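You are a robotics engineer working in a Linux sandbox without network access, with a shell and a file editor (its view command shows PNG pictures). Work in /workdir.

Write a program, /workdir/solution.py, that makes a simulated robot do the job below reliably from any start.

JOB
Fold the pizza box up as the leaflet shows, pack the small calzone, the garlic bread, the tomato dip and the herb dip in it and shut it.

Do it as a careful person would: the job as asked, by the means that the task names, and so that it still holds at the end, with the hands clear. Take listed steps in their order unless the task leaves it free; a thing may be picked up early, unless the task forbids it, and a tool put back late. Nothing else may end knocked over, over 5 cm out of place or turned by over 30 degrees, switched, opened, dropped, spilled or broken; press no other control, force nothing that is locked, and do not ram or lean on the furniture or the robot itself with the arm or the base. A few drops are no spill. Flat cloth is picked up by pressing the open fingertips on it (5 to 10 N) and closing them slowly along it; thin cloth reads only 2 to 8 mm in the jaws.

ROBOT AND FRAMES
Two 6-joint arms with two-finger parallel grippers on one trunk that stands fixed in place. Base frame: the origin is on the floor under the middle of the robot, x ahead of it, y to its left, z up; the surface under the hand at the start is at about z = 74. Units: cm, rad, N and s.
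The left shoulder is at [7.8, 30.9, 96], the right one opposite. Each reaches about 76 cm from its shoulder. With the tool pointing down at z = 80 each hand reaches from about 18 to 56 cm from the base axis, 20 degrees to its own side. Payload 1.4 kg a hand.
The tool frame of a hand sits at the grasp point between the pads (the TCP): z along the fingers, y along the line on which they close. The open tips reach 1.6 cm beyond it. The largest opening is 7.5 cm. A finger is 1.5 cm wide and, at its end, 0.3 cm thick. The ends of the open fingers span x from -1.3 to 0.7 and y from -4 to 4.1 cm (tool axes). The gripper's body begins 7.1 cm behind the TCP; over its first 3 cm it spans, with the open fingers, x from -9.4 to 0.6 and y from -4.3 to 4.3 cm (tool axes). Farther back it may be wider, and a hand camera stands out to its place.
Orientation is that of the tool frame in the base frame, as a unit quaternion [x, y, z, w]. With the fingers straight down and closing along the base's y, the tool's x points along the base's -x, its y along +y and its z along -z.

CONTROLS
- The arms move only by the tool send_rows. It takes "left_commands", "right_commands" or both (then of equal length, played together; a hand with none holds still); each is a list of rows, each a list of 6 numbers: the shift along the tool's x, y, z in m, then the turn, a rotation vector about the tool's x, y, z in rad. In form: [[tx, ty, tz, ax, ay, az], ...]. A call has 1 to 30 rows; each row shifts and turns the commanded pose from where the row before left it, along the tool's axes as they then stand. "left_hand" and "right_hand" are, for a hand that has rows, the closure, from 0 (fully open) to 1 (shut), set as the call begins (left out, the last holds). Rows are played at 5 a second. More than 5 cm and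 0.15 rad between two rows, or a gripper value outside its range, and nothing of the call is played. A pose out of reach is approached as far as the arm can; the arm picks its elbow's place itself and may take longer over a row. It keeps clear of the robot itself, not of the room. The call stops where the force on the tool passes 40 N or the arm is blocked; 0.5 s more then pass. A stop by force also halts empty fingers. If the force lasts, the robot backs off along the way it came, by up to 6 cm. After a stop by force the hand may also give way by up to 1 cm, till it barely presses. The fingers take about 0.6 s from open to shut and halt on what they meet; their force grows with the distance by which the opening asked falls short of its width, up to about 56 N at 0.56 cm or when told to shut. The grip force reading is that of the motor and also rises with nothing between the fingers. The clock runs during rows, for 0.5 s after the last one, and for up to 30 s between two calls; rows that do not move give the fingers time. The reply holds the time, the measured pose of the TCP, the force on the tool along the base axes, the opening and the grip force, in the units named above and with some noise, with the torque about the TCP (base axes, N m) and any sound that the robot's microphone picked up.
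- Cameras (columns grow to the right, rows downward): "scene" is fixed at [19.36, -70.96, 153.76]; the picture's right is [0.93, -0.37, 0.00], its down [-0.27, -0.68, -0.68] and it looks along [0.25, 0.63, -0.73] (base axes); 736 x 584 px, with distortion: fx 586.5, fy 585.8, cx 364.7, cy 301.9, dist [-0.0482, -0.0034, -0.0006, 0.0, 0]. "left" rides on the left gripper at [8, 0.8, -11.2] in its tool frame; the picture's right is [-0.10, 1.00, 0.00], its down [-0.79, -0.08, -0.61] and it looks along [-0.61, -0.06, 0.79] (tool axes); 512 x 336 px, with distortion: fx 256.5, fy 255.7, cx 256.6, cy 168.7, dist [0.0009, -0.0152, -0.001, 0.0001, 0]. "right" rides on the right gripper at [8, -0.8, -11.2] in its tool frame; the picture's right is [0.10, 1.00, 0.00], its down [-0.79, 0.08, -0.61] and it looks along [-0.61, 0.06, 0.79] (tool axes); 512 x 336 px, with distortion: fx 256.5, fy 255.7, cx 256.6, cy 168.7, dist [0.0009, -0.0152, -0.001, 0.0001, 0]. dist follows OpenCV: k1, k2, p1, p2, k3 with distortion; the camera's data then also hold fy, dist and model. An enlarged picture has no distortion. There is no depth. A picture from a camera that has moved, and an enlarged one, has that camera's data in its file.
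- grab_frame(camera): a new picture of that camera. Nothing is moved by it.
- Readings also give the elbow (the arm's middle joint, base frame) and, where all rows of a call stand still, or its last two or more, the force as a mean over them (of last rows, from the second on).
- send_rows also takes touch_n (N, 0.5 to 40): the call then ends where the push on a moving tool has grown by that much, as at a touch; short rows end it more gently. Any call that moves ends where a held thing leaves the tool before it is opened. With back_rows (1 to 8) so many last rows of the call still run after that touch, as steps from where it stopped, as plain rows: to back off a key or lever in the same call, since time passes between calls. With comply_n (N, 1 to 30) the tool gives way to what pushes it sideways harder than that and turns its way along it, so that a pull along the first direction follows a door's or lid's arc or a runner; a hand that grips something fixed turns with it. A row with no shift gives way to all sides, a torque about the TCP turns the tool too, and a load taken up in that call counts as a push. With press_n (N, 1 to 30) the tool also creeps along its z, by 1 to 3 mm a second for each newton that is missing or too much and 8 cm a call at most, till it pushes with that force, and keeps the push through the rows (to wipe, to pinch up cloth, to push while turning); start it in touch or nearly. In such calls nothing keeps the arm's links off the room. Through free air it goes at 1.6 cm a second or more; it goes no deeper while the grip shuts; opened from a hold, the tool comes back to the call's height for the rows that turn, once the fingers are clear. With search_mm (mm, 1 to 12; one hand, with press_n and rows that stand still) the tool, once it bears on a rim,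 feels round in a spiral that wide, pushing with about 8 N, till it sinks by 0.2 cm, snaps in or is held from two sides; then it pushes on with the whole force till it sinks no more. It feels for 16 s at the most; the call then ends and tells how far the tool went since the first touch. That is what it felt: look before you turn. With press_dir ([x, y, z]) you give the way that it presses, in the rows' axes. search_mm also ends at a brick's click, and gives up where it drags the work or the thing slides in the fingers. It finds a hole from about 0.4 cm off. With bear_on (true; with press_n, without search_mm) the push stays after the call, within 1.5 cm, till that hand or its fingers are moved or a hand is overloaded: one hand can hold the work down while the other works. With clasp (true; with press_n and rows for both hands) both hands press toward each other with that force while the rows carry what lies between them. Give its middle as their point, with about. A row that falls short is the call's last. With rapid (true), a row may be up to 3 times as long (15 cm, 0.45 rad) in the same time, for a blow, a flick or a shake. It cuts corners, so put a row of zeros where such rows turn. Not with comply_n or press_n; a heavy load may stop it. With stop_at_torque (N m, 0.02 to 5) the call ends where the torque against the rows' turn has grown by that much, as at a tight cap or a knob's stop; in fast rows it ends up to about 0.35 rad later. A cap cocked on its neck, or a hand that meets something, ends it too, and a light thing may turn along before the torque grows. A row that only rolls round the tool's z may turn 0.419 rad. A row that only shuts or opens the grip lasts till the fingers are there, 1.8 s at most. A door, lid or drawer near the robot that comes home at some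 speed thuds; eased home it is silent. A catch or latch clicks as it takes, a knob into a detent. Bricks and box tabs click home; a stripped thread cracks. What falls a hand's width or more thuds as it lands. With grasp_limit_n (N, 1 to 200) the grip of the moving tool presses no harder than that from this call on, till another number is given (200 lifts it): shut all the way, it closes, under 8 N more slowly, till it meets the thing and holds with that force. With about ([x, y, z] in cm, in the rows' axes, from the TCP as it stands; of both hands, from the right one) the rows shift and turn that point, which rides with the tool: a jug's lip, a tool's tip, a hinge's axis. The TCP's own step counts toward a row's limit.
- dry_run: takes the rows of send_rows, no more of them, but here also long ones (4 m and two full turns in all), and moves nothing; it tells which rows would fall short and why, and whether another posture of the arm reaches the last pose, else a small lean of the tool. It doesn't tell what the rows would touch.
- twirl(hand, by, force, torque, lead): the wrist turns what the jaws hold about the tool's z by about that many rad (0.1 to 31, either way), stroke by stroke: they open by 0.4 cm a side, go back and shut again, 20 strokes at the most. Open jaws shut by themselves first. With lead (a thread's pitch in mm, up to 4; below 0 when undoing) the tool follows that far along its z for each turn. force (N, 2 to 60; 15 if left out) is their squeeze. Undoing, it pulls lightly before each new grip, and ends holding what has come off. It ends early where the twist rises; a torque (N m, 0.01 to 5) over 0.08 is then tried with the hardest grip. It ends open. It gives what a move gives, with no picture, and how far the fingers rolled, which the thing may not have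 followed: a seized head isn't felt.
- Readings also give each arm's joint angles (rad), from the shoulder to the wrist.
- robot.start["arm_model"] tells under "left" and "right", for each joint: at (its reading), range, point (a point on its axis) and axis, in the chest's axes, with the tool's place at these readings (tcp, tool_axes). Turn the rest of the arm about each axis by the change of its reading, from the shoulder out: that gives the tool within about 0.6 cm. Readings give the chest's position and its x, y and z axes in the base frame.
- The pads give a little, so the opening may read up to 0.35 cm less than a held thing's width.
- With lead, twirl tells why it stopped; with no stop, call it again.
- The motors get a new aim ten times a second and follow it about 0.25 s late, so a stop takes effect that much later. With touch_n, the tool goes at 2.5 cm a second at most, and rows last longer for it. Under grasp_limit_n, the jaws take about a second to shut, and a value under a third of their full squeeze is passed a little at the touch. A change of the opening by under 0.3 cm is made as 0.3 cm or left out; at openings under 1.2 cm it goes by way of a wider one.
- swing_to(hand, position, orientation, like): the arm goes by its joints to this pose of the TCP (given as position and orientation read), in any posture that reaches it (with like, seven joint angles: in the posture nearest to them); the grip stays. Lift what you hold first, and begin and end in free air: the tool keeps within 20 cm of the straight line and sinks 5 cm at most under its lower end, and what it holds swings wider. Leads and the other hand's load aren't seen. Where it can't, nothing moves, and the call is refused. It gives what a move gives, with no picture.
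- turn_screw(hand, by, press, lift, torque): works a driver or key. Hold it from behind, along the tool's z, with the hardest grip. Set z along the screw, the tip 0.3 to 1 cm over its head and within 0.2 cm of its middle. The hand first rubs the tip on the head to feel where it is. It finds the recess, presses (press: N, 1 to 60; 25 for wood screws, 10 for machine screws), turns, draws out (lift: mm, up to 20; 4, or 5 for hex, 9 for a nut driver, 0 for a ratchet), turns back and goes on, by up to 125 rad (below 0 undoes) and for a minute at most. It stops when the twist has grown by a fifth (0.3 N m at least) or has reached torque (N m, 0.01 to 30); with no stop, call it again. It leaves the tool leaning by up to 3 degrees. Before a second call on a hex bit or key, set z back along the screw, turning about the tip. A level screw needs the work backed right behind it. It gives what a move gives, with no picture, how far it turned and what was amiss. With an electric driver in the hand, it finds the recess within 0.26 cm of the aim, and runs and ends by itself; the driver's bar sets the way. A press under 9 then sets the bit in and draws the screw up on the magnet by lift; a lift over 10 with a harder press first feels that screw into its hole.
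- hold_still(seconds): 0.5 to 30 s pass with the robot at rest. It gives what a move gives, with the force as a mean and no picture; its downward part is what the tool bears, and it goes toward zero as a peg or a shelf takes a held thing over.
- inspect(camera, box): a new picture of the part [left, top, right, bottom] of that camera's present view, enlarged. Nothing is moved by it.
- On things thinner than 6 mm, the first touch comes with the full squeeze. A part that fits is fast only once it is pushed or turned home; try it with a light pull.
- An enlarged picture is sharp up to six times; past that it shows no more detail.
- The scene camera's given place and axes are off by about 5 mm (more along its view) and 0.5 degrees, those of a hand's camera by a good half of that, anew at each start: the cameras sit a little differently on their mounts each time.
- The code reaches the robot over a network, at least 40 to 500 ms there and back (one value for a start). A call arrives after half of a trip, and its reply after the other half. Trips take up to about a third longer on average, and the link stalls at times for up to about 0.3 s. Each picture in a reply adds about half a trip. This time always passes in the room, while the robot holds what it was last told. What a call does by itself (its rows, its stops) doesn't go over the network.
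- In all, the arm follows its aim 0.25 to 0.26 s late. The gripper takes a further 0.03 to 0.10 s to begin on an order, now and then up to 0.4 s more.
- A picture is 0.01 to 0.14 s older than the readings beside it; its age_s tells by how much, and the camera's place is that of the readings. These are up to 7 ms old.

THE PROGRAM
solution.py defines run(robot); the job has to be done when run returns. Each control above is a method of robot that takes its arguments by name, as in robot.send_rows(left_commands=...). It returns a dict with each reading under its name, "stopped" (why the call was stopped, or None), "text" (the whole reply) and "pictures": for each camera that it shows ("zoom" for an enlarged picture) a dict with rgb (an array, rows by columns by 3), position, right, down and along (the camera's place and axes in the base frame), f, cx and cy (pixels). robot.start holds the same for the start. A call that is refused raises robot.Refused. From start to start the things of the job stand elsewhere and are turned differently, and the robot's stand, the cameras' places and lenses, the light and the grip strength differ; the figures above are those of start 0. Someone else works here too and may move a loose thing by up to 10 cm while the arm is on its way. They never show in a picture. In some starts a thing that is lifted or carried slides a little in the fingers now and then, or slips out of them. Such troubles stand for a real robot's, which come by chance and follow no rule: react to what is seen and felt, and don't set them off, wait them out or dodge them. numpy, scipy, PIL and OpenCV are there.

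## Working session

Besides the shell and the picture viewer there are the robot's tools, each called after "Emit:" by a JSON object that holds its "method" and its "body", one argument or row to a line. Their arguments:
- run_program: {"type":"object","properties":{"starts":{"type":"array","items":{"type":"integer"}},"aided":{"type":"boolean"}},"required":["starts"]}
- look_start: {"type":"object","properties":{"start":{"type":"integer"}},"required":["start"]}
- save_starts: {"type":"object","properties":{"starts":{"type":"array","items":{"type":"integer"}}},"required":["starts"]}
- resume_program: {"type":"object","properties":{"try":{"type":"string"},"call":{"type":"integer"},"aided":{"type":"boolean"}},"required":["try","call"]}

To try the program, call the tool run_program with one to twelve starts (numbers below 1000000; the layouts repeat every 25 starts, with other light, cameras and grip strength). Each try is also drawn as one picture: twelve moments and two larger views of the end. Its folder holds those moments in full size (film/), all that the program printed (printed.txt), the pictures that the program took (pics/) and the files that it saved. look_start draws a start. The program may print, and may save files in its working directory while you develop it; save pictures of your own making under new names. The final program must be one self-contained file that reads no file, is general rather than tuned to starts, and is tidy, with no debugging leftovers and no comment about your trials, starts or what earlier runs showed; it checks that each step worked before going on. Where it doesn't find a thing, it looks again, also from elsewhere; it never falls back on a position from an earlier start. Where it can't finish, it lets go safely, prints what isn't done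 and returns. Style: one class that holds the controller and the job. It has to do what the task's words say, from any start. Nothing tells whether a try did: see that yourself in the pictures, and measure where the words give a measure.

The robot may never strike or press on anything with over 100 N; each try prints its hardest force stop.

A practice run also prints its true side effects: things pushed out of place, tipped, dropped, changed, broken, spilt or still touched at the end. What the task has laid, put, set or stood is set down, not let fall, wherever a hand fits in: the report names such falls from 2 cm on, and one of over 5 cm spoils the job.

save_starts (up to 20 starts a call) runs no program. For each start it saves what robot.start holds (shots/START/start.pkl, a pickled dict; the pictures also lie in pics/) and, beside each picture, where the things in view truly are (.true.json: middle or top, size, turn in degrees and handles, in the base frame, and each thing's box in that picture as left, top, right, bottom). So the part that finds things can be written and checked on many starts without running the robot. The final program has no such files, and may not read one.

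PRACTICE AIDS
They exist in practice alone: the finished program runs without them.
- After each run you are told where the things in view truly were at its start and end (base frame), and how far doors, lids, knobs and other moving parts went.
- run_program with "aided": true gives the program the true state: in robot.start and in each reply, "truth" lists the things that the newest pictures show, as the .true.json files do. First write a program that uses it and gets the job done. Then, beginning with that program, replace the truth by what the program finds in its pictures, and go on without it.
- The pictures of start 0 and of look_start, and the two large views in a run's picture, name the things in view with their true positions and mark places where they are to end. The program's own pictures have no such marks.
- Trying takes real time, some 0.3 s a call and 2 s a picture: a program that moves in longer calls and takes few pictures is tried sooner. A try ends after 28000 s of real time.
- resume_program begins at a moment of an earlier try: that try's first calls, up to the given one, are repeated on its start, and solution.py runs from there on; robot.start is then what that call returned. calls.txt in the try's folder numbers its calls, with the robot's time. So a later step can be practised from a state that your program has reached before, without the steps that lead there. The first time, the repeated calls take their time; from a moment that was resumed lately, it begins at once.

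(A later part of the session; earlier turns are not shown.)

Emit:
{"method": "run_program", "body": {
  "starts": [109,110,93,96,91,99],
  "aided": true
}}

```text
start 109: the program ran to its end; ended at 1785 s after 1547 calls; force stops 0; side effects: none; picture: runs/079_start109/film.png
truly, at the start (base frame, cm): pizza box middle [44.6, -3.1, 74.1], turned 24.0 degrees; small calzone middle [64.8, 44.2, 76.5], turned -100.0 degrees; pizza box inside top [44.5, -3.0, 74.3], turned 24.0 degrees; garlic bread middle [62.5, 31.2, 76.2], turned -100.0 degrees; tomato dip middle [58.7, -36.8, 75.5], turned 29.0 degrees; herb dip middle [43.4, -39.8, 75.5], turned -109.0 degrees; pizza box left front ear middle [38.8, -19.7, 74.1], turned to -0.0 degrees (shut 90.0, open 0.0); pizza box left side middle [33.5, -8.1, 74.1], turned to 0.0 degrees (shut 90.0, open 0.0); pizza box front wall middle [49.8, -14.6, 74.1], turned to -0.0 degrees (shut 90.0, open 0.0); pizza box wall top middle [50.9, -17.2, 74.1], turned to -0.0 degrees (shut 90.0, open 0.0); pizza box inner wall middle [52.1, -19.7, 74.1], turned to 0.0 degrees (shut 90.0, open 0.0); pizza box left back ear middle [28.4, 3.3, 74.1], turned to 0.0 degrees (shut 90.0, open 0.0); pizza box lid flap middle [29.6, 30.0, 74.1], turned to 0.0 degrees (shut 90.0, open 0.0); pizza box back wall middle [39.4, 8.4, 74.1], turned to -0.0 degrees (shut 90.0, open 0.0); pizza box right front ear middle [60.9, -9.7, 74.1], turned to -0.0 degrees (shut 90.0, open 0.0); pizza box right side middle [55.6, 1.9, 74.1], turned to 0.0 degrees (shut 90.0, open 0.0)
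truly, at the end (base frame, cm): pizza box middle [44.5, -3.3, 74.2], turned 25.0 degrees; small calzone middle [60.8, 43.4, 76.5], turned -99.0 degrees; pizza box inside top [44.4, -3.2, 74.3], turned 25.0 degrees; garlic bread middle [35.0, 17.3, 75.5], turned -102.0 degrees; tomato dip middle [58.7, -36.8, 75.5], turned 29.0 degrees; herb dip middle [43.4, -39.8, 75.5], turned -109.0 degrees; pizza box lid middle [34.1, 19.1, 74.1], turned to 0.0 degrees (shut 90.0, open 0.0); pizza box back wall middle [39.2, 8.1, 74.2], turned to -0.0 degrees (shut 90.0, open 0.0); pizza box right lid wing middle [44.1, 24.1, 74.2], turned to 0.0 degrees (shut 90.0, open 0.0); pizza box left lid wing middle [23.9, 14.8, 74.2], turned to 0.0 degrees (shut 90.0, open 0.0); pizza box lid flap middle [29.2, 29.7, 74.2], turned to 0.0 degrees (shut 90.0, open 0.0); pizza box right back ear middle [50.2, 13.1, 74.2], turned to 0.0 degrees (shut 90.0, open 0.0); pizza box left back ear middle [28.2, 3.0, 74.2], turned to 0.0 degrees (shut 90.0, open 0.0); pizza box right side middle [55.5, 1.7, 74.2], turned to 0.0 degrees (shut 90.0, open 0.0); pizza box left side middle [33.5, -8.4, 74.2], turned to 0.0 degrees (shut 90.0, open 0.0); pizza box left front ear middle [38.8, -20.0, 74.2], turned to 0.0 degrees (shut 90.0, open 0.0)
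truly, parts that move: pizza box left front ear turns from 90 (shut) to 0 (open) degrees: -0 at the start, -0 to -0 on the way, 0 at the end; pizza box left side turns from 90 (shut) to 0 (open) degrees: 0 at the start, 0 to 0 on the way, 0 at the end; pizza box front wall turns from 90 (shut) to 0 (open) degrees: -0 at the start, -0 to -0 on the way, 0 at the end; pizza box wall top turns from 90 (shut) to 0 (open) degrees: -0 at the start, -0 to -0 on the way, -0 at the end; pizza box inner wall turns from 90 (shut) to 0 (open) degrees: 0 at the start, 0 to 0 on the way, -0 at the end; pizza box left back ear turns from 90 (shut) to 0 (open) degrees: 0 at the start, 0 to 0 on the way, 0 at the end; pizza box lid flap turns from 90 (shut) to 0 (open) degrees: 0 at the start, 0 to 0 on the way, 0 at the end; pizza box back wall turns from 90 (shut) to 0 (open) degrees: -0 at the start, -0 to -0 on the way, -0 at the end

start 110: the program ran to its end; ended at 1503 s after 1382 calls; force stops 0; side effects: pz calzone broken; picture: runs/079_start110/film.png
truly, at the start (base frame, cm): pizza box middle [45.8, -5.3, 74.1], turned -13.0 degrees; small calzone middle [61.8, 41.9, 76.5], turned 139.0 degrees; pizza box inside top [45.9, -5.1, 74.3], turned -13.0 degrees; garlic bread middle [51.9, 50.7, 76.2], turned 139.0 degrees; tomato dip middle [36.9, -32.8, 75.5], turned 127.0 degrees; herb dip middle [54.3, -40.0, 75.5], turned -11.0 degrees; pizza box left front ear middle [31.1, -14.9, 74.1], turned to -0.0 degrees (shut 90.0, open 0.0); pizza box front wall middle [42.9, -17.6, 74.1], turned to -0.0 degrees (shut 90.0, open 0.0); pizza box wall top middle [42.2, -20.3, 74.1], turned to -0.0 degrees (shut 90.0, open 0.0); pizza box inner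 wall middle [41.6, -23.0, 74.1], turned to 0.0 degrees (shut 90.0, open 0.0); pizza box left side middle [34.0, -2.5, 74.1], turned to 0.0 degrees (shut 90.0, open 0.0); pizza box right front ear middle [54.6, -20.5, 74.1], turned to -0.0 degrees (shut 90.0, open 0.0); pizza box right side middle [57.6, -8.1, 74.1], turned to 0.0 degrees (shut 90.0, open 0.0); pizza box left back ear middle [37.0, 9.7, 74.1], turned to 0.0 degrees (shut 90.0, open 0.0); pizza box back wall middle [48.8, 7.0, 74.1], turned to -0.0 degrees (shut 90.0, open 0.0); pizza box right back ear middle [60.5, 4.1, 74.1], turned to 0.0 degrees (shut 90.0, open 0.0)
truly, at the end (base frame, cm): pizza box middle [45.3, -6.0, 74.2], turned -13.0 degrees; small calzone middle [61.3, 41.2, 76.5], turned 146.0 degrees; pizza box inside top [45.4, -5.8, 74.3], turned -13.0 degrees; garlic bread middle [51.3, 16.4, 75.5], turned 135.0 degrees; tomato dip middle [36.9, -32.8, 75.5], turned 127.0 degrees; herb dip middle [54.3, -40.0, 75.5], turned -11.0 degrees; pizza box lid middle [50.9, 18.1, 74.1], turned to 0.0 degrees (shut 90.0, open 0.0); pizza box right lid wing middle [61.9, 15.9, 74.2], turned to 0.0 degrees (shut 90.0, open 0.0); pizza box back wall middle [48.2, 6.3, 74.2], turned to -0.0 degrees (shut 90.0, open 0.0); pizza box left lid wing middle [40.2, 21.0, 74.2], turned to 0.0 degrees (shut 90.0, open 0.0); pizza box lid flap middle [53.6, 29.5, 74.2], turned to 0.1 degrees (shut 90.0, open 0.0); pizza box right back ear middle [60.0, 3.5, 74.2], turned to 0.0 degrees (shut 90.0, open 0.0); pizza box left back ear middle [36.4, 9.0, 74.2], turned to 0.0 degrees (shut 90.0, open 0.0); box leaflet middle [76.4, 8.8, 87.3], turned -101.0 degrees; pizza box right side middle [57.1, -8.7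, 74.2], turned to 0.0 degrees (shut 90.0, open 0.0); pizza box left side middle [33.5, -3.2, 74.2], turned to 0.0 degrees (shut 90.0, open 0.0)
truly, parts that move: pizza box left front ear turns from 90 (shut) to 0 (open) degrees: -0 at the start, -0 to -0 on the way, 0 at the end; pizza box front wall turns from 90 (shut) to 0 (open) degrees: -0 at the start, -0 to -0 on the way, -0 at the end; pizza box wall top turns from 90 (shut) to 0 (open) degrees: -0 at the start, -0 to -0 on the way, 0 at the end; pizza box inner wall turns from 90 (shut) to 0 (open) degrees: 0 at the start, 0 to 0 on the way, 0 at the end; pizza box left side turns from 90 (shut) to 0 (open) degrees: 0 at the start, 0 to 0 on the way, 0 at the end; pizza box right front ear turns from 90 (shut) to 0 (open) degrees: -0 at the start, -0 to -0 on the way, 0 at the end; pizza box right side turns from 90 (shut) to 0 (open) degrees: 0 at the start, 0 to 0 on the way, 0 at the end; pizza box left back ear turns from 90 (shut) to 0 (open) degrees: 0 at the start, 0 to 0 on the way, 0 at the end

start 93: the program ran to its end; ended at 1797 s after 1370 calls; force stops 0; side effects: none; picture: runs/079_start93/film.png
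truly, at the start (base frame, cm): pizza box middle [37.8, -19.1, 74.1], turned -7.0 degrees; small calzone middle [34.1, 45.1, 76.5], turned -73.0 degrees; pizza box inside top [37.8, -18.9, 74.3], turned -7.0 degrees; garlic bread middle [37.9, 32.5, 76.2], turned -73.0 degrees; tomato dip middle [29.8, -48.2, 75.5], turned 164.0 degrees; herb dip middle [53.4, -49.8, 75.5], turned -127.0 degrees; pizza box left lid wing middle [29.9, 7.2, 74.1], turned to 0.0 degrees (shut 90.0, open 0.0); pizza box left back ear middle [27.4, -5.1, 74.1], turned to 0.0 degrees (shut 90.0, open 0.0); pizza box left front ear middle [24.2, -30.2, 74.1], turned to -0.0 degrees (shut 90.0, open 0.0); pizza box front wall middle [36.2, -31.6, 74.1], turned to -0.0 degrees (shut 90.0, open 0.0); pizza box left side middle [25.8, -17.6, 74.1], turned to 0.0 degrees (shut 90.0, open 0.0); pizza box wall top middle [35.8, -34.4, 74.1], turned to -0.0 degrees (shut 90.0, open 0.0); pizza box lid middle [40.9, 5.4, 74.1], turned to 0.0 degrees (shut 90.0, open 0.0); pizza box inner wall middle [35.5, -37.1, 74.1], turned to 0.0 degrees (shut 90.0, open 0.0); pizza box back wall middle [39.4, -6.6, 74.1], turned to -0.0 degrees (shut 90.0, open 0.0); pizza box lid flap middle [42.4, 17.0, 74.1], turned to 0.0 degrees (shut 90.0, open 0.0)
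truly, at the end (base frame, cm): pizza box middle [37.6, -18.8, 74.1], turned -7.0 degrees; small calzone middle [34.0, 45.2, 76.5], turned -71.0 degrees; pizza box inside top [37.6, -18.6, 74.3], turned -7.0 degrees; garlic bread middle [41.1, 2.8, 75.5], turned -72.0 degrees; tomato dip middle [29.8, -48.2, 75.5], turned 164.0 degrees; herb dip middle [53.4, -49.8, 75.5], turned -127.0 degrees; pizza box lid middle [40.5, 5.8, 74.1], turned to 0.0 degrees (shut 90.0, open 0.0); pizza box back wall middle [39.1, -6.2, 74.1], turned to -0.0 degrees (shut 90.0, open 0.0); pizza box right lid wing middle [51.6, 4.8, 74.2], turned to 0.0 degrees (shut 90.0, open 0.0); pizza box left lid wing middle [29.5, 7.4, 74.2], turned to 0.0 degrees (shut 90.0, open 0.0); pizza box lid flap middle [41.8, 17.4, 74.2], turned to 0.0 degrees (shut 90.0, open 0.0); pizza box right back ear middle [51.1, -7.7, 74.2], turned to 0.0 degrees (shut 90.0, open 0.0); pizza box left back ear middle [27.1, -4.9, 74.2], turned to 0.0 degrees (shut 90.0, open 0.0); pizza box inner wall middle [35.5, -36.8, 74.2], turned to -0.0 degrees (shut 90.0, open 0.0); pizza box wall top middle [35.8, -34.1, 74.2], turned to -0.0 degrees (shut 90.0, open 0.0); pizza box left front ear middle [24.1, -30.0, 74.2], turned to 0.0 degrees (shut 90.0, open 0.0)
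truly, parts that move: pizza box left lid wing turns from 90 (shut) to 0 (open) degrees: 0 at the start, 0 to 0 on the way, 0 at the end; pizza box left back ear turns from 90 (shut) to 0 (open) degrees: 0 at the start, 0 to 0 on the way, 0 at the end; pizza box left front ear turns from 90 (shut) to 0 (open) degrees: -0 at the start, -0 to -0 on the way, 0 at the end; pizza box front wall turns from 90 (shut) to 0 (open) degrees: -0 at the start, -0 to -0 on the way, 0 at the end; pizza box left side turns from 90 (shut) to 0 (open) degrees: 0 at the start, 0 to 0 on the way, 0 at the end; pizza box wall top turns from 90 (shut) to 0 (open) degrees: -0 at the start, -0 to -0 on the way, -0 at the end; pizza box lid turns from 90 (shut) to 0 (open) degrees: 0 at the start, 0 to 0 on the way, 0 at the end; pizza box inner wall turns from 90 (shut) to 0 (open) degrees: 0 at the start, 0 to 0 on the way, -0 at the end

start 96: the program ran to its end; ended at 1699 s after 1414 calls; force stops 0; side effects: none; picture: runs/079_start96/film.png
truly, at the start (base frame, cm): pizza box middle [39.2, 6.5, 74.1], turned 5.0 degrees; small calzone middle [74.6, 44.2, 76.5], turned -169.0 degrees; pizza box inside top [39.2, 6.6, 74.3], turned 5.0 degrees; garlic bread middle [61.6, 41.9, 76.2], turned -169.0 degrees; tomato dip middle [32.3, -22.7, 75.5], turned -67.0 degrees; herb dip middle [45.4, -30.6, 75.5], turned 39.0 degrees; pizza box left front ear middle [28.3, -7.3, 74.1], turned to -0.0 degrees (shut 90.0, open 0.0); pizza box lid flap middle [36.0, 42.7, 74.1], turned to 0.0 degrees (shut 90.0, open 0.0); pizza box left side middle [27.2, 5.4, 74.1], turned to 0.0 degrees (shut 90.0, open 0.0); pizza box front wall middle [40.4, -6.1, 74.1],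 turned to -0.0 degrees (shut 90.0, open 0.0); pizza box wall top middle [40.6, -8.9, 74.1], turned to -0.0 degrees (shut 90.0, open 0.0); pizza box inner wall middle [40.9, -11.6, 74.1], turned to 0.0 degrees (shut 90.0, open 0.0); pizza box left lid wing middle [25.9, 30.4, 74.1], turned to 0.0 degrees (shut 90.0, open 0.0); pizza box left back ear middle [26.1, 17.9, 74.1], turned to 0.0 degrees (shut 90.0, open 0.0); pizza box lid middle [37.1, 31.1, 74.1], turned to 0.0 degrees (shut 90.0, open 0.0); pizza box right front ear middle [52.4, -5.2, 74.1], turned to -0.0 degrees (shut 90.0, open 0.0)
truly, at the end (base frame, cm): pizza box middle [39.2, 5.9, 74.2], turned 5.0 degrees; small calzone middle [58.1, 41.3, 76.5], turned -150.0 degrees; pizza box inside top [39.2, 6.0, 74.3], turned 5.0 degrees; garlic bread middle [37.4, 28.0, 75.5], turned 173.0 degrees; tomato dip middle [32.3, -22.7, 75.5], turned -67.0 degrees; herb dip middle [45.4, -30.6, 75.5], turned 39.0 degrees; pizza box lid middle [37.0, 30.5, 74.1], turned to 0.0 degrees (shut 90.0, open 0.0); pizza box back wall middle [38.1, 18.4, 74.2], turned to -0.0 degrees (shut 90.0, open 0.0); pizza box right lid wing middle [48.0, 31.8, 74.2], turned to 0.0 degrees (shut 90.0, open 0.0); pizza box left lid wing middle [25.9, 29.8, 74.2], turned to 0.0 degrees (shut 90.0, open 0.0); pizza box lid flap middle [36.0, 42.1, 74.2], turned to 0.1 degrees (shut 90.0, open 0.0); pizza box right back ear middle [50.1, 19.5, 74.2], turned to -0.0 degrees (shut 90.0, open 0.0); pizza box left back ear middle [26.0, 17.3, 74.2], turned to -0.0 degrees (shut 90.0, open 0.0); pizza box right side middle [51.3, 6.9, 74.2], turned to 0.0 degrees (shut 90.0, open 0.0); pizza box left side middle [27.1, 4.8, 74.2],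 turned to 0.0 degrees (shut 90.0, open 0.0); serving board middle [67.0, 42.0, 74.5], turned 98.0 degrees
truly, parts that move: pizza box left front ear turns from 90 (shut) to 0 (open) degrees: -0 at the start, -0 to -0 on the way, 0 at the end; pizza box lid flap turns from 90 (shut) to 0 (open) degrees: 0 at the start, 0 to 0.1 on the way, 0.1 at the end; pizza box left side turns from 90 (shut) to 0 (open) degrees: 0 at the start, 0 to 0 on the way, 0 at the end; pizza box front wall turns from 90 (shut) to 0 (open) degrees: -0 at the start, -0 to -0 on the way, 0 at the end; pizza box wall top turns from 90 (shut) to 0 (open) degrees: -0 at the start, -0 to -0 on the way, -0 at the end; pizza box inner wall turns from 90 (shut) to 0 (open) degrees: 0 at the start, 0 to 0 on the way, -0 at the end; pizza box left lid wing turns from 90 (shut) to 0 (open) degrees: 0 at the start, 0 to 0 on the way, 0 at the end; pizza box left back ear turns from 90 (shut) to 0 (open) degrees: 0 at the start, 0 to 0 on the way, -0 at the end

start 91: the program ran to its end; ended at 1881 s after 1349 calls; force stops 0; side effects: pz calzone broken; pz board was pushed out of place; picture: runs/079_start91/film.png
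truly, at the start (base frame, cm): pizza box middle [53.2, 2.7, 74.1], turned 24.0 degrees; small calzone middle [68.3, 44.4, 76.5], turned 142.0 degrees; pizza box inside top [53.1, 2.8, 74.3], turned 24.0 degrees; garlic bread middle [57.9, 52.5, 76.2], turned 142.0 degrees; tomato dip middle [53.0, -25.7, 75.5], turned 99.0 degrees; herb dip middle [65.2, -33.5, 75.5], turned -94.0 degrees; pizza box lid flap middle [38.5, 35.9, 74.1], turned to 0.0 degrees (shut 90.0, open 0.0); pizza box left lid wing middle [32.9, 21.1, 74.1], turned to 0.0 degrees (shut 90.0, open 0.0); pizza box lid middle [43.2, 25.3, 74.1], turned to 0.0 degrees (shut 90.0, open 0.0); pizza box left front ear middle [47.3, -13.9, 74.1], turned to -0.0 degrees (shut 90.0, open 0.0); pizza box right lid wing middle [53.3, 30.1, 74.1], turned to 0.0 degrees (shut 90.0, open 0.0)
truly, at the end (base frame, cm): pizza box middle [53.1, 3.6, 74.2], turned 23.0 degrees; small calzone middle [73.0, 46.9, 75.5], turned 130.0 degrees; pizza box inside top [53.1, 3.7, 74.3], turned 23.0 degrees; garlic bread middle [44.6, 23.0, 75.5], turned -43.0 degrees; tomato dip middle [53.0, -25.7, 75.5], turned 99.0 degrees; herb dip middle [65.2, -33.5, 75.5], turned -94.0 degrees; pizza box lid middle [43.5, 26.4, 74.1], turned to 0.0 degrees (shut 90.0, open 0.0); pizza box back wall middle [48.2, 15.2, 74.2], turned to -0.0 degrees (shut 90.0, open 0.0); pizza box left lid wing middle [33.1, 22.3, 74.2], turned to 0.0 degrees (shut 90.0, open 0.0); pizza box right lid wing middle [53.7, 31.0, 74.2], turned to 0.0 degrees (shut 90.0, open 0.0); pizza box left back ear middle [37.1, 10.4, 74.2], turned to 0.0 degrees (shut 90.0, open 0.0); pizza box lid flap middle [39.0, 37.1, 74.2], turned to 0.2 degrees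 (shut 90.0, open 0.0); pizza box right back ear middle [59.4, 19.9, 74.2], turned to 0.0 degrees (shut 90.0, open 0.0); pizza box left side middle [42.0, -1.1, 74.2], turned to 0.0 degrees (shut 90.0, open 0.0); serving board middle [59.0, 41.9, 74.5], turned 41.0 degrees; pizza box right side middle [64.3, 8.3, 74.2], turned to 0.0 degrees (shut 90.0, open 0.0)
truly, parts that move: pizza box lid flap turns from 90 (shut) to 0 (open) degrees: 0 at the start, 0 to 0.2 on the way, 0.2 at the end; pizza box left lid wing turns from 90 (shut) to 0 (open) degrees: 0 at the start, 0 to 0 on the way, 0 at the end; pizza box lid turns from 90 (shut) to 0 (open) degrees: 0 at the start, 0 to 0 on the way, 0 at the end; pizza box left front ear turns from 90 (shut) to 0 (open) degrees: -0 at the start, -0 to -0 on the way, 0 at the end; pizza box right lid wing turns from 90 (shut) to 0 (open) degrees: 0 at the start, 0 to 0 on the way, 0 at the end; pizza box left back ear turns from 90 (shut) to 0 (open) degrees: 0 at the start, 0 to 0 on the way, 0 at the end; pizza box back wall turns from 90 (shut) to 0 (open) degrees: -0 at the start, -0 to -0 on the way, -0 at the end; pizza box right back ear turns from 90 (shut) to 0 (open) degrees: 0 at the start, 0 to 0 on the way, 0 at the end

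start 99: the program ran to its end; ended at 1783 s after 1374 calls; force stops 0; side effects: pz calzone broken; picture: runs/079_start99/film.png
truly, at the start (base frame, cm): pizza box middle [43.3, 0.0, 74.1], turned 9.0 degrees; small calzone middle [69.2, 46.6, 76.5], turned -163.0 degrees; pizza box inside top [43.2, 0.1, 74.3], turned 9.0 degrees; garlic bread middle [56.6, 42.8, 76.2], turned -163.0 degrees; tomato dip middle [52.3, -36.5, 75.5], turned -138.0 degrees; herb dip middle [27.2, -24.6, 75.5], turned 47.0 degrees; pizza box left front ear middle [33.4, -14.6, 74.1], turned to -0.0 degrees (shut 90.0, open 0.0); pizza box left lid wing middle [28.2, 22.9, 74.1], turned to 0.0 degrees (shut 90.0, open 0.0); pizza box lid middle [39.3, 24.4, 74.1], turned to 0.0 degrees (shut 90.0, open 0.0); pizza box left side middle [31.3, -2.0, 74.1], turned to 0.0 degrees (shut 90.0, open 0.0); pizza box left back ear middle [29.3, 10.4, 74.1], turned to 0.0 degrees (shut 90.0, open 0.0); pizza box back wall middle [41.2, 12.4, 74.1], turned to -0.0 degrees (shut 90.0, open 0.0); pizza box front wall middle [45.3, -12.5, 74.1], turned to -0.0 degrees (shut 90.0, open 0.0); pizza box lid flap middle [37.4, 35.9, 74.1], turned to 0.0 degrees (shut 90.0, open 0.0); pizza box wall top middle [45.8, -15.2, 74.1], turned to -0.0 degrees (shut 90.0, open 0.0); pizza box inner wall middle [46.2, -18.0, 74.1], turned to 0.0 degrees (shut 90.0, open 0.0)
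truly, at the end (base frame, cm): pizza box middle [43.4, -2.1, 74.2], turned 9.0 degrees; small calzone middle [53.5, 43.0, 76.5], turned -165.0 degrees; pizza box inside top [43.4, -1.9, 74.3], turned 9.0 degrees; garlic bread middle [39.4, 21.4, 75.5], turned -161.0 degrees; tomato dip middle [52.3, -36.5, 75.5], turned -138.0 degrees; herb dip middle [27.2, -24.6, 75.5], turned 47.0 degrees; pizza box lid middle [39.5, 22.3, 74.1], turned to 0.0 degrees (shut 90.0, open 0.0); pizza box left lid wing middle [28.5, 20.9, 74.2], turned to 0.0 degrees (shut 90.0, open 0.0); pizza box right lid wing middle [50.4, 24.4, 74.2], turned to 0.0 degrees (shut 90.0, open 0.0); pizza box back wall middle [41.4, 10.4, 74.2], turned to -0.0 degrees (shut 90.0, open 0.0); pizza box lid flap middle [37.7, 33.8, 74.2], turned to 0.2 degrees (shut 90.0, open 0.0); pizza box left back ear middle [29.5, 8.4, 74.2], turned to 0.0 degrees (shut 90.0, open 0.0); pizza box right back ear middle [53.4, 12.2, 74.2], turned to 0.0 degrees (shut 90.0, open 0.0); pizza box left side middle [31.5, -4.0, 74.2], turned to 0.0 degrees (shut 90.0, open 0.0); pizza box right side middle [55.4, -0.2, 74.2], turned to 0.0 degrees (shut 90.0, open 0.0); pizza box left front ear middle [33.5, -16.6, 74.2], turned to 0.0 degrees (shut 90.0, open 0.0)
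truly, parts that move: pizza box left front ear turns from 90 (shut) to 0 (open) degrees: -0 at the start, -0 to -0 on the way, 0 at the end; pizza box left lid wing turns from 90 (shut) to 0 (open) degrees: 0 at the start, 0 to 0 on the way, 0 at the end; pizza box lid turns from 90 (shut) to 0 (open) degrees: 0 at the start, 0 to 0 on the way, 0 at the end; pizza box left side turns from 90 (shut) to 0 (open) degrees: 0 at the start, 0 to 0 on the way, 0 at the end; pizza box left back ear turns from 90 (shut) to 0 (open) degrees: 0 at the start, 0 to 0 on the way, 0 at the end; pizza box back wall turns from 90 (shut) to 0 (open) degrees: -0 at the start, -0 to -0 on the way, -0 at the end; pizza box front wall turns from 90 (shut) to 0 (open) degrees: -0 at the start, -0 to -0 on the way, 0 at the end; pizza box lid flap turns from 90 (shut) to 0 (open) degrees: 0 at the start, 0 to 0.2 on the way, 0.2 at the end
```

```bash
cd /workdir; for s in 109 110 93 96 91 99; do echo "-- $s"; awk '/== find_things/,0' runs/079_start$s/log.txt | tail -n +2 | grep -v "^g " | sed -E 's/cost //; s/tilt /t/; s/along /a/; s/lean /l/; s/yaw /y/; s/ up//; s/ mv//; s/ a-?0.0//; s/ y-?0 / /; s/^c //' | cut -c1-120; done; grep -h "^g " runs/079*/log.txt | awk '{for(i=1;i<=NF;i++) if($i==":") {k=i+1; if($k=="*") {k++; s="*"} else s=""; a[$2]=a[$2]" "s $k ($NF=="DROP"?"DROP":"")}} END{for(l in a) print l":"a[l]}'
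```

```text
-- 109
3.5 5.2 t0 l-40 y-10 : 5.10/2.4 #212 5.08/2.3 * 4.29/0.0 DROP
3.5 0.8 t5 l12 : 4.78/3.4 #251 4.78/3.2 4.78/3.6
3.5 1.6 t5 l20 : 4.81/4.0 #325 4.81/3.8 4.81/3.7
3.5 20.8 t-10 l-43 y-20 : 5.05/2.7 #360 5.05/2.8 5.05/2.9
3.5 5.1 t-5 l-44 y-10 : 5.05/2.0 #430 5.05/2.5 5.05/2.0
3.5 21.5 t-10 l-43 y-20 : 5.05/3.1 #471 5.08/2.7 5.08/3.3
3.5 8.7 t-10 a1.5 l-47 y-10 : 4.64/2.9 #553 4.64/3.0 4.64/3.0
3.5 5.1 t5 l-44 y-10 : 4.84/4.1 #592 4.84/4.6 * 4.35/0.0 DROP
4.5 5.1 t5 l-44 y-10 : 4.81/4.3 #662 4.81/5.3 4.81/4.8
4.5 2.6 t5 l24 : 4.81/4.1 #705 4.81/3.9 4.81/3.4
4.5 7.4 t-10 l-47 y-10 : 4.58/7.2 #783 4.58/6.6 4.58/6.5
4.5 4.3 t5 l-40 y-10 : 4.81/4.8 #820 4.81/4.6 * 4.35/0.0 DROP
4.5 2.4 t0 l-36 : 4.58/5.8 #886 4.58/5.7 4.58/5.7
4.5 4.9 t-5 l-40 y-10 : 4.81/4.2 #927 4.81/4.7 4.81/3.9
4.5 4.0 t5 l-40 y-10 : 4.84/4.2 #1005 4.84/4.6 4.84/4.8
4.5 20.3 t-10 l-43 y-20 : 4.73/5.8 #1044 4.76/5.3 4.76/5.7
5.5 4.6 t0 l-40 y-10 : 4.87/5.2 #1114 4.87/4.5 4.87/4.3
5.5 7.9 t-5 a1.5 l-44 y-10 : 4.49/4.3 #1155 4.49/4.8 4.49/4.5
5.5 4.0 t5 l-40 y-10 : 4.76/5.1 #1227 4.76/5.1 4.76/5.6
5.5 20.6 t-10 l-43 y-20 : 4.76/5.1 #1268 4.76/5.3 4.76/5.2
5.5 3.8 t0 l-40 y-10 : 5.02/3.9 #1340 5.02/3.2 5.02/3.7
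5.5 21.1 t-10 l-43 y-20 : 4.81/3.5 #1373 4.81/4.2 4.81/4.3
5.5 2.7 t5 l20 : 4.49/7.8 #1453 4.49/6.5 4.49/6.6
5.5 2.1 t5 l24 : 4.61/5.7 #1490 4.61/5.1 4.61/5.7
-- 110
3.5 3.6 t5 l-40 y10 : 4.65/5.7 #165 4.65/5.7 * 4.37/0.1 DROP
3.5 0.7 t-5 l-20 : 4.77/3.6 #194 4.77/3.9 4.77/3.2
3.5 3.6 t5 l-40 y10 : 4.80/3.9 * #270 4.34/0.1 DROP
3.5 1.4 t-5 l-28 : 4.77/3.0 #297 4.77/3.4 4.77/3.4
3.5 1.8 t-5 l-32 : 4.77/3.8 #369 4.77/3.7 4.77/3.3
3.5 3.0 t0 l-40 : 4.80/3.4 #402 4.80/3.7 4.80/3.4
3.5 3.7 t5 l-40 y10 : 4.84/4.7 * #474 4.40/3.0 4.43/4.5
3.5 1.0 t-10 l-24 : 4.80/2.9 #513 4.80/3.2 4.80/3.3
4.5 3.5 t5 l-36 y10 : 4.80/4.0 * #583 4.34/0.1 DROP
4.5 1.4 t-5 l-28 : 4.59/5.6 #610 4.59/5.9 4.59/6.0
4.5 2.8 t0 l-40 : 4.80/3.4 #684 4.80/3.9 4.80/3.7
4.5 1.3 t-10 l-28 : 4.77/3.0 #719 4.77/3.6 4.77/3.1
4.5 1.7 t-5 l-32 : 4.59/5.9 #787 4.62/5.4 4.59/5.8
4.5 1.2 t-10 l-24 : 4.77/2.8 #822 4.77/3.4 4.77/3.5
4.5 1.2 t-10 l-24 : 4.77/2.9 #894 4.77/2.5 4.74/3.7
4.5 1.3 t-10 l-28 : 4.59/4.7 #927 4.62/5.1 4.62/4.9
5.5 1.8 t-5 l-32 : 4.62/5.1 #995 4.62/5.0 4.62/5.1
5.5 2.7 t0 l-40 : 4.59/5.7 #1032 4.59/5.0 4.59/6.1
5.5 1.9 t-5 l-32 : 4.59/5.6 #1098 4.59/5.7 4.59/5.4
5.5 2.7 t0 l-40 : 4.59/5.8 #1131 4.59/5.7 4.59/5.9
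5.5 3.8 t5 l-40 y10 : 5.12/3.8 #1197 4.80/4.8 4.80/4.5
5.5 1.3 t-10 l-28 : 4.59/4.8 #1232 4.59/5.4 * 4.50/0.1 DROP
5.5 0.7 t-5 l-20 : 4.59/5.4 #1298 4.59/5.5 4.59/6.2
5.5 3.4 t5 l-36 y10 : * 4.40/1.4 again 4.00/5.0 * #1337 3.81/0.1 DROP
-- 93
3.5 0.0 t5 l-0 : 4.77/3.9 #163 4.77/4.6 4.77/3.4
3.5 0.0 t0 l-0 : 4.77/3.9 #200 4.77/3.8 4.77/3.6
3.5 0.0 t-10 l-0 : 4.74/2.8 #266 4.74/3.6 4.74/3.1
3.5 0.0 t-10 l-0 : 4.77/2.8 #303 4.77/2.9 4.77/3.5
3.5 0.0 t5 l-0 : 4.77/3.8 #369 4.77/3.9 * 4.29/0.1 DROP
3.5 0.0 t5 l-0 : 4.77/3.9 #400 4.77/3.4 4.77/3.1
3.5 0.0 t0 l-0 : 4.86/3.0 #468 4.86/2.7 4.86/2.6
3.5 0.0 t-10 l0 : 4.74/3.7 #503 4.74/3.0 4.74/3.6
4.5 0.0 t-5 l-0 : 4.54/5.3 #573 4.54/5.6 4.54/5.5
4.5 0.0 t0 l-0 : 4.58/6.2 #606 4.58/6.1 4.58/6.1
4.5 0.0 t0 l-0 : 5.76/3.6 #674 4.77/3.6 4.32/0.1 DROP
4.5 0.0 t0 l-0 : 4.61/5.2 #707 4.61/5.5 4.61/5.9
4.5 0.0 t5 l-0 : 4.74/3.8 #775 4.74/3.6 * 4.38/0.1 DROP
4.5 0.0 t-5 l-0 : 4.58/5.7 #804 4.58/5.5 4.58/5.2
4.5 0.0 t0 l-0 : 4.58/5.6 #870 4.58/5.6 4.58/5.8
4.5 0.0 t5 l-0 : 4.58/7.7 #907 4.54/5.8 * 4.26/1.8
5.5 0.0 t5 l-0 : 4.70/4.2 #979 4.70/4.3 4.70/4.2
5.5 0.0 t5 l-0 : 4.58/6.0 #1012 4.58/6.0 4.58/5.5
5.5 0.0 t-5 l-0 : 4.54/5.9 #1082 4.54/5.9 * 4.22/0.3 DROP
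5.5 0.0 t0 l0 : 4.70/3.2 #1113 4.70/4.0 4.70/4.0
5.5 0.0 t0 l-0 : 4.54/6.6 #1179 4.54/5.4 4.54/5.8
5.5 0.0 t-10 l-0 : 4.54/5.2 #1212 4.54/5.2 4.54/5.8
5.5 0.0 t-5 l-0 : 4.54/5.1 #1284 4.54/5.3 4.54/5.5
5.5 0.0 t0 l-0 : 4.54/6.0 #1317 4.54/5.5 4.54/5.0
-- 96
3.5 5.1 t-10 a1.5 l-43 : 4.47/3.0 * #243 4.41/0.0 DROP
3.5 5.5 t0 a1.5 l-44 : 4.51/0.0 again 3.93/0.1 #270 3.93/0.2 DROP
3.5 2.1 t5 l-36 : 4.81/3.9 #330 4.81/3.7 4.81/4.6 noback
3.5 2.3 t-10 l-35 : 4.77/3.7 #369 4.78/3.7 4.78/4.0 noback
3.5 2.1 t0 l-36 : 4.84/4.1 #435 4.84/4.2 4.84/3.3 noback
3.5 2.1 t0 l-36 : 4.73/5.1 #466 4.72/5.2 4.71/5.2 noback
3.5 1.7 t5 l-32 : 4.80/3.7 #530 4.80/3.3 4.80/4.3 noback
3.5 2.1 t-5 l-36 : 4.78/3.6 #561 4.78/4.3 4.78/3.6 noback
4.5 1.9 t-5 l-32 : 4.77/3.8 #637 4.77/4.2 4.77/4.1 noback
4.5 1.6 t0 l-32 : 4.77/4.2 #674 4.76/4.5 4.76/4.7 noback
4.5 1.4 t5 l-28 : 4.75/4.3 #744 4.75/4.6 4.75/4.8 noback
4.5 1.3 t5 l-28 : 4.81/3.6 #783 4.81/3.5 4.81/3.7 noback
4.5 1.6 t-10 l-31 : 4.78/3.6 #847 4.78/3.4 4.78/3.5 noback
4.5 1.5 t-5 l-28 : 4.58/6.3 #878 4.58/6.9 4.58/6.2 noback
4.5 1.3 t0 l-28 : 4.82/4.2 #948 4.82/4.0 4.82/4.1 noback
4.5 1.0 t5 l-24 : 4.80/4.1 #979 4.80/4.1 4.80/3.5 noback
5.5 0.9 t5 l-24 : 4.77/3.9 #1047 4.77/4.4 4.77/4.4 noback
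5.5 0.9 t0 l-24 : 4.62/5.9 #1078 4.62/6.6 4.62/6.1 noback
5.5 1.1 t-5 l-24 : 4.62/5.6 #1142 4.62/6.4 4.62/6.5 noback
5.5 1.3 t-10 l-28 : 4.59/5.2 #1175 4.59/6.1 4.59/6.0 noback
5.5 0.9 t0 l-24 : 4.62/6.4 #1239 4.62/5.9 4.62/6.0 noback
5.5 1.3 t-10 l-28 : 4.60/6.0 #1270 4.60/6.5 4.60/6.2 noback
5.5 0.7 t5 l-20 : 4.75/4.1 #1336 4.75/4.2 4.76/4.5 noback
5.5 0.9 t-5 l-24 : 4.58/6.7 #1367 4.58/6.6 4.58/6.3 noback
-- 91
3.5 4.8 t-5 l-40 y10 : 4.77/3.2 #210 4.77/2.4 4.80/2.3
3.5 4.0 t-5 l-40 y10 : 4.77/3.1 #245 4.77/3.2 4.77/3.4
3.5 6.3 t0 l-44 y10 : 4.77/3.0 #311 4.77/3.0 4.77/3.8
3.5 2.7 t-10 l-39 : 4.74/3.6 #344 4.74/3.9 4.74/3.4
3.5 5.6 t0 l-44 y10 : 4.77/3.6 #414 4.77/3.3 4.77/3.5
3.5 3.4 t-10 l-39 : 4.77/3.0 #455 4.77/3.1 4.77/2.5
3.5 20.7 t5 l-44 y20 : 4.77/4.4 #527 4.74/4.5 * 4.53/0.0 DROP
3.5 2.8 t-5 l-40 : 4.77/3.1 #556 4.77/3.1 4.77/3.9
4.5 3.8 t-10 l-39 : 4.43/6.1 #626 4.43/6.6 4.43/6.7
4.5 3.9 t-10 l-39 y10 : 4.59/5.0 #659 4.59/5.3 4.59/5.6
4.5 2.9 t-10 l-39 : 4.53/4.8 #735 4.56/5.7 4.56/5.0
4.5 20.8 t5 l-44 y20 : 4.71/5.7 #768 4.68/4.3 4.68/4.1
4.5 5.8 t5 l-44 y10 : 5.12/3.3 #846 4.77/4.8 4.77/4.1
4.5 3.8 t-10 l-43 : * 4.40/0.8 again 3.91/4.1 #891 3.91/3.7 3.91/3.5
4.5 3.2 t-10 l-39 : 4.50/0.3 * again 3.94/3.2 #967 3.94/3.2 3.94/3.1
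4.5 4.9 t-5 l-40 y10 : 4.25/1.5 * again 3.50/11.1 #1012 3.50/11.1 3.50/11.3
5.5 7.5 t5 a1.5 l-44 y10 : 4.46/1.1 * again 3.78/3.6 #1092 3.75/3.7 3.75/3.1
5.5 2.8 t-5 l-40 : 4.46/0.1 * again 3.88/3.7 #1129 3.88/3.6 3.88/2.5
5.5 37.0 t0 a3.0 l-40 y20 : 4.28/0.2 again 3.60/1.1 #1207 3.60/0.0 DROP
calzone 5 no way
calzone 0 no way
calzone -5 no way
calzone 5 no way
calzone 5 no way
-- 99
3.5 3.8 t-10 l-43 : 4.76/2.9 #167 4.78/3.1 4.78/3.4
3.5 3.9 t-10 l-43 : 4.76/2.9 #202 4.76/3.3 4.76/3.5
3.5 3.9 t5 a1.5 l-40 : 4.76/2.4 #278 4.67/0.3 DROP *
3.5 3.8 t-10 l-43 : 4.76/3.2 #305 4.76/2.9 4.76/3.6
3.5 3.8 t0 a1.5 l-40 : 4.81/2.9 #371 4.81/3.0 * 4.44/0.1 DROP
3.5 1.3 t5 l-28 : 4.78/3.2 #410 4.78/2.9 4.78/3.2 noback
3.5 1.2 t0 l-24 : 4.83/3.3 #478 4.83/2.2 4.83/2.8 noback
3.5 1.1 t0 l-24 : 4.81/3.2 #511 4.81/3.2 4.81/3.2 noback
4.5 1.0 t0 l-24 : 4.60/4.9 #577 4.60/5.4 4.60/5.1 noback
4.5 0.9 t-5 l-24 : 4.58/5.5 #608 4.58/5.1 4.58/5.7 noback
4.5 0.9 t-5 l-24 : 4.58/5.3 #680 4.58/5.0 4.58/5.6 noback
4.5 0.9 t0 l-24 : 4.83/3.9 #713 4.81/3.2 * 4.39/0.0 DROP
4.5 0.9 t0 l-20 : * 4.30/3.4 #787 4.30/1.9 4.30/1.7 noback
4.5 0.7 t5 l-20 : * 4.42/0.9 * again 3.82/2.5 #826 3.82/1.6 3.82/1.7 noback
4.5 0.6 t-5 l-20 : 4.49/0.0 again 3.91/1.2 #902 3.91/0.6 DROP
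4.5 0.6 t0 l-20 : 4.35/1.5 * again 3.66/3.4 #933 3.66/3.4 3.66/3.6 noback
5.5 0.4 t-5 l-16 : 4.53/0.0 * again 3.93/1.1 #1009 3.93/0.5 DROP
5.5 0.4 t0 l-16 : 4.51/0.0 * again 3.89/1.9 #1042 3.89/1.2 3.89/1.3 noback
5.5 0.4 t0 l-16 : 4.28/1.2 * again 3.70/1.4 #1118 3.70/0.7 DROP
5.5 0.4 t5 l-12 : 4.37/2.3 #1143 4.35/0.0 DROP
5.5 0.4 t-5 l-16 : 4.51/0.1 again 3.91/0.2 #1203 3.91/0.0 DROP
5.5 0.4 t5 l-12 : 4.44/1.6 * again 3.84/2.1 #1238 3.80/1.1 3.80/0.1 DROP
5.5 0.2 t5 l-12 : 4.39/1.8 #1304 4.37/0.0 DROP
5.5 0.2 t5 l-8 : 4.44/2.0 #1333 4.42/0.0 DROP
5.5: 3.74/6.6 3.71/6.0 3.68/6.1 3.68/5.8 3.75/6.0 3.72/6.4 3.72/5.6 3.75/6.5 3.72/3.9 3.75/3.3 *3.47/6.5 *3.41/7.0 3.65/6.4 3.78/3.8 3.71/6.0 3.68/5.7 3.74/6.3 3.74/6.7 3.74/6.9 3.74/6.8 3.73/6.8 3.70/6.8 3.68/7.0 3.77/6.9
3.5: 3.92/4.4 3.92/4.1 3.89/4.7 3.89/4.1 4.22/1.7 3.91/4.5 3.91/3.4 3.91/4.3 3.88/3.5 3.88/3.0 3.88/3.2 3.88/3.4 3.87/3.2 3.87/3.9 3.87/3.4 3.90/3.7 3.93/4.3 3.89/4.6 3.93/3.9 3.95/3.8 3.93/4.4 3.91/4.6 3.91/3.9 3.93/3.8
4.5: 4.00/2.7 4.00/3.1 3.92/4.1 4.03/2.7 3.91/4.0 4.00/2.7 3.69/7.0 3.72/6.0 3.66/5.1 3.66/5.1 3.66/5.2 3.69/5.1 3.65/5.5 3.65/5.7 3.65/5.6 3.68/5.9 3.91/4.3 3.93/3.6 3.93/4.1 3.86/5.0 3.91/4.3 3.91/4.3 4.03/2.5 3.91/4.3
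```

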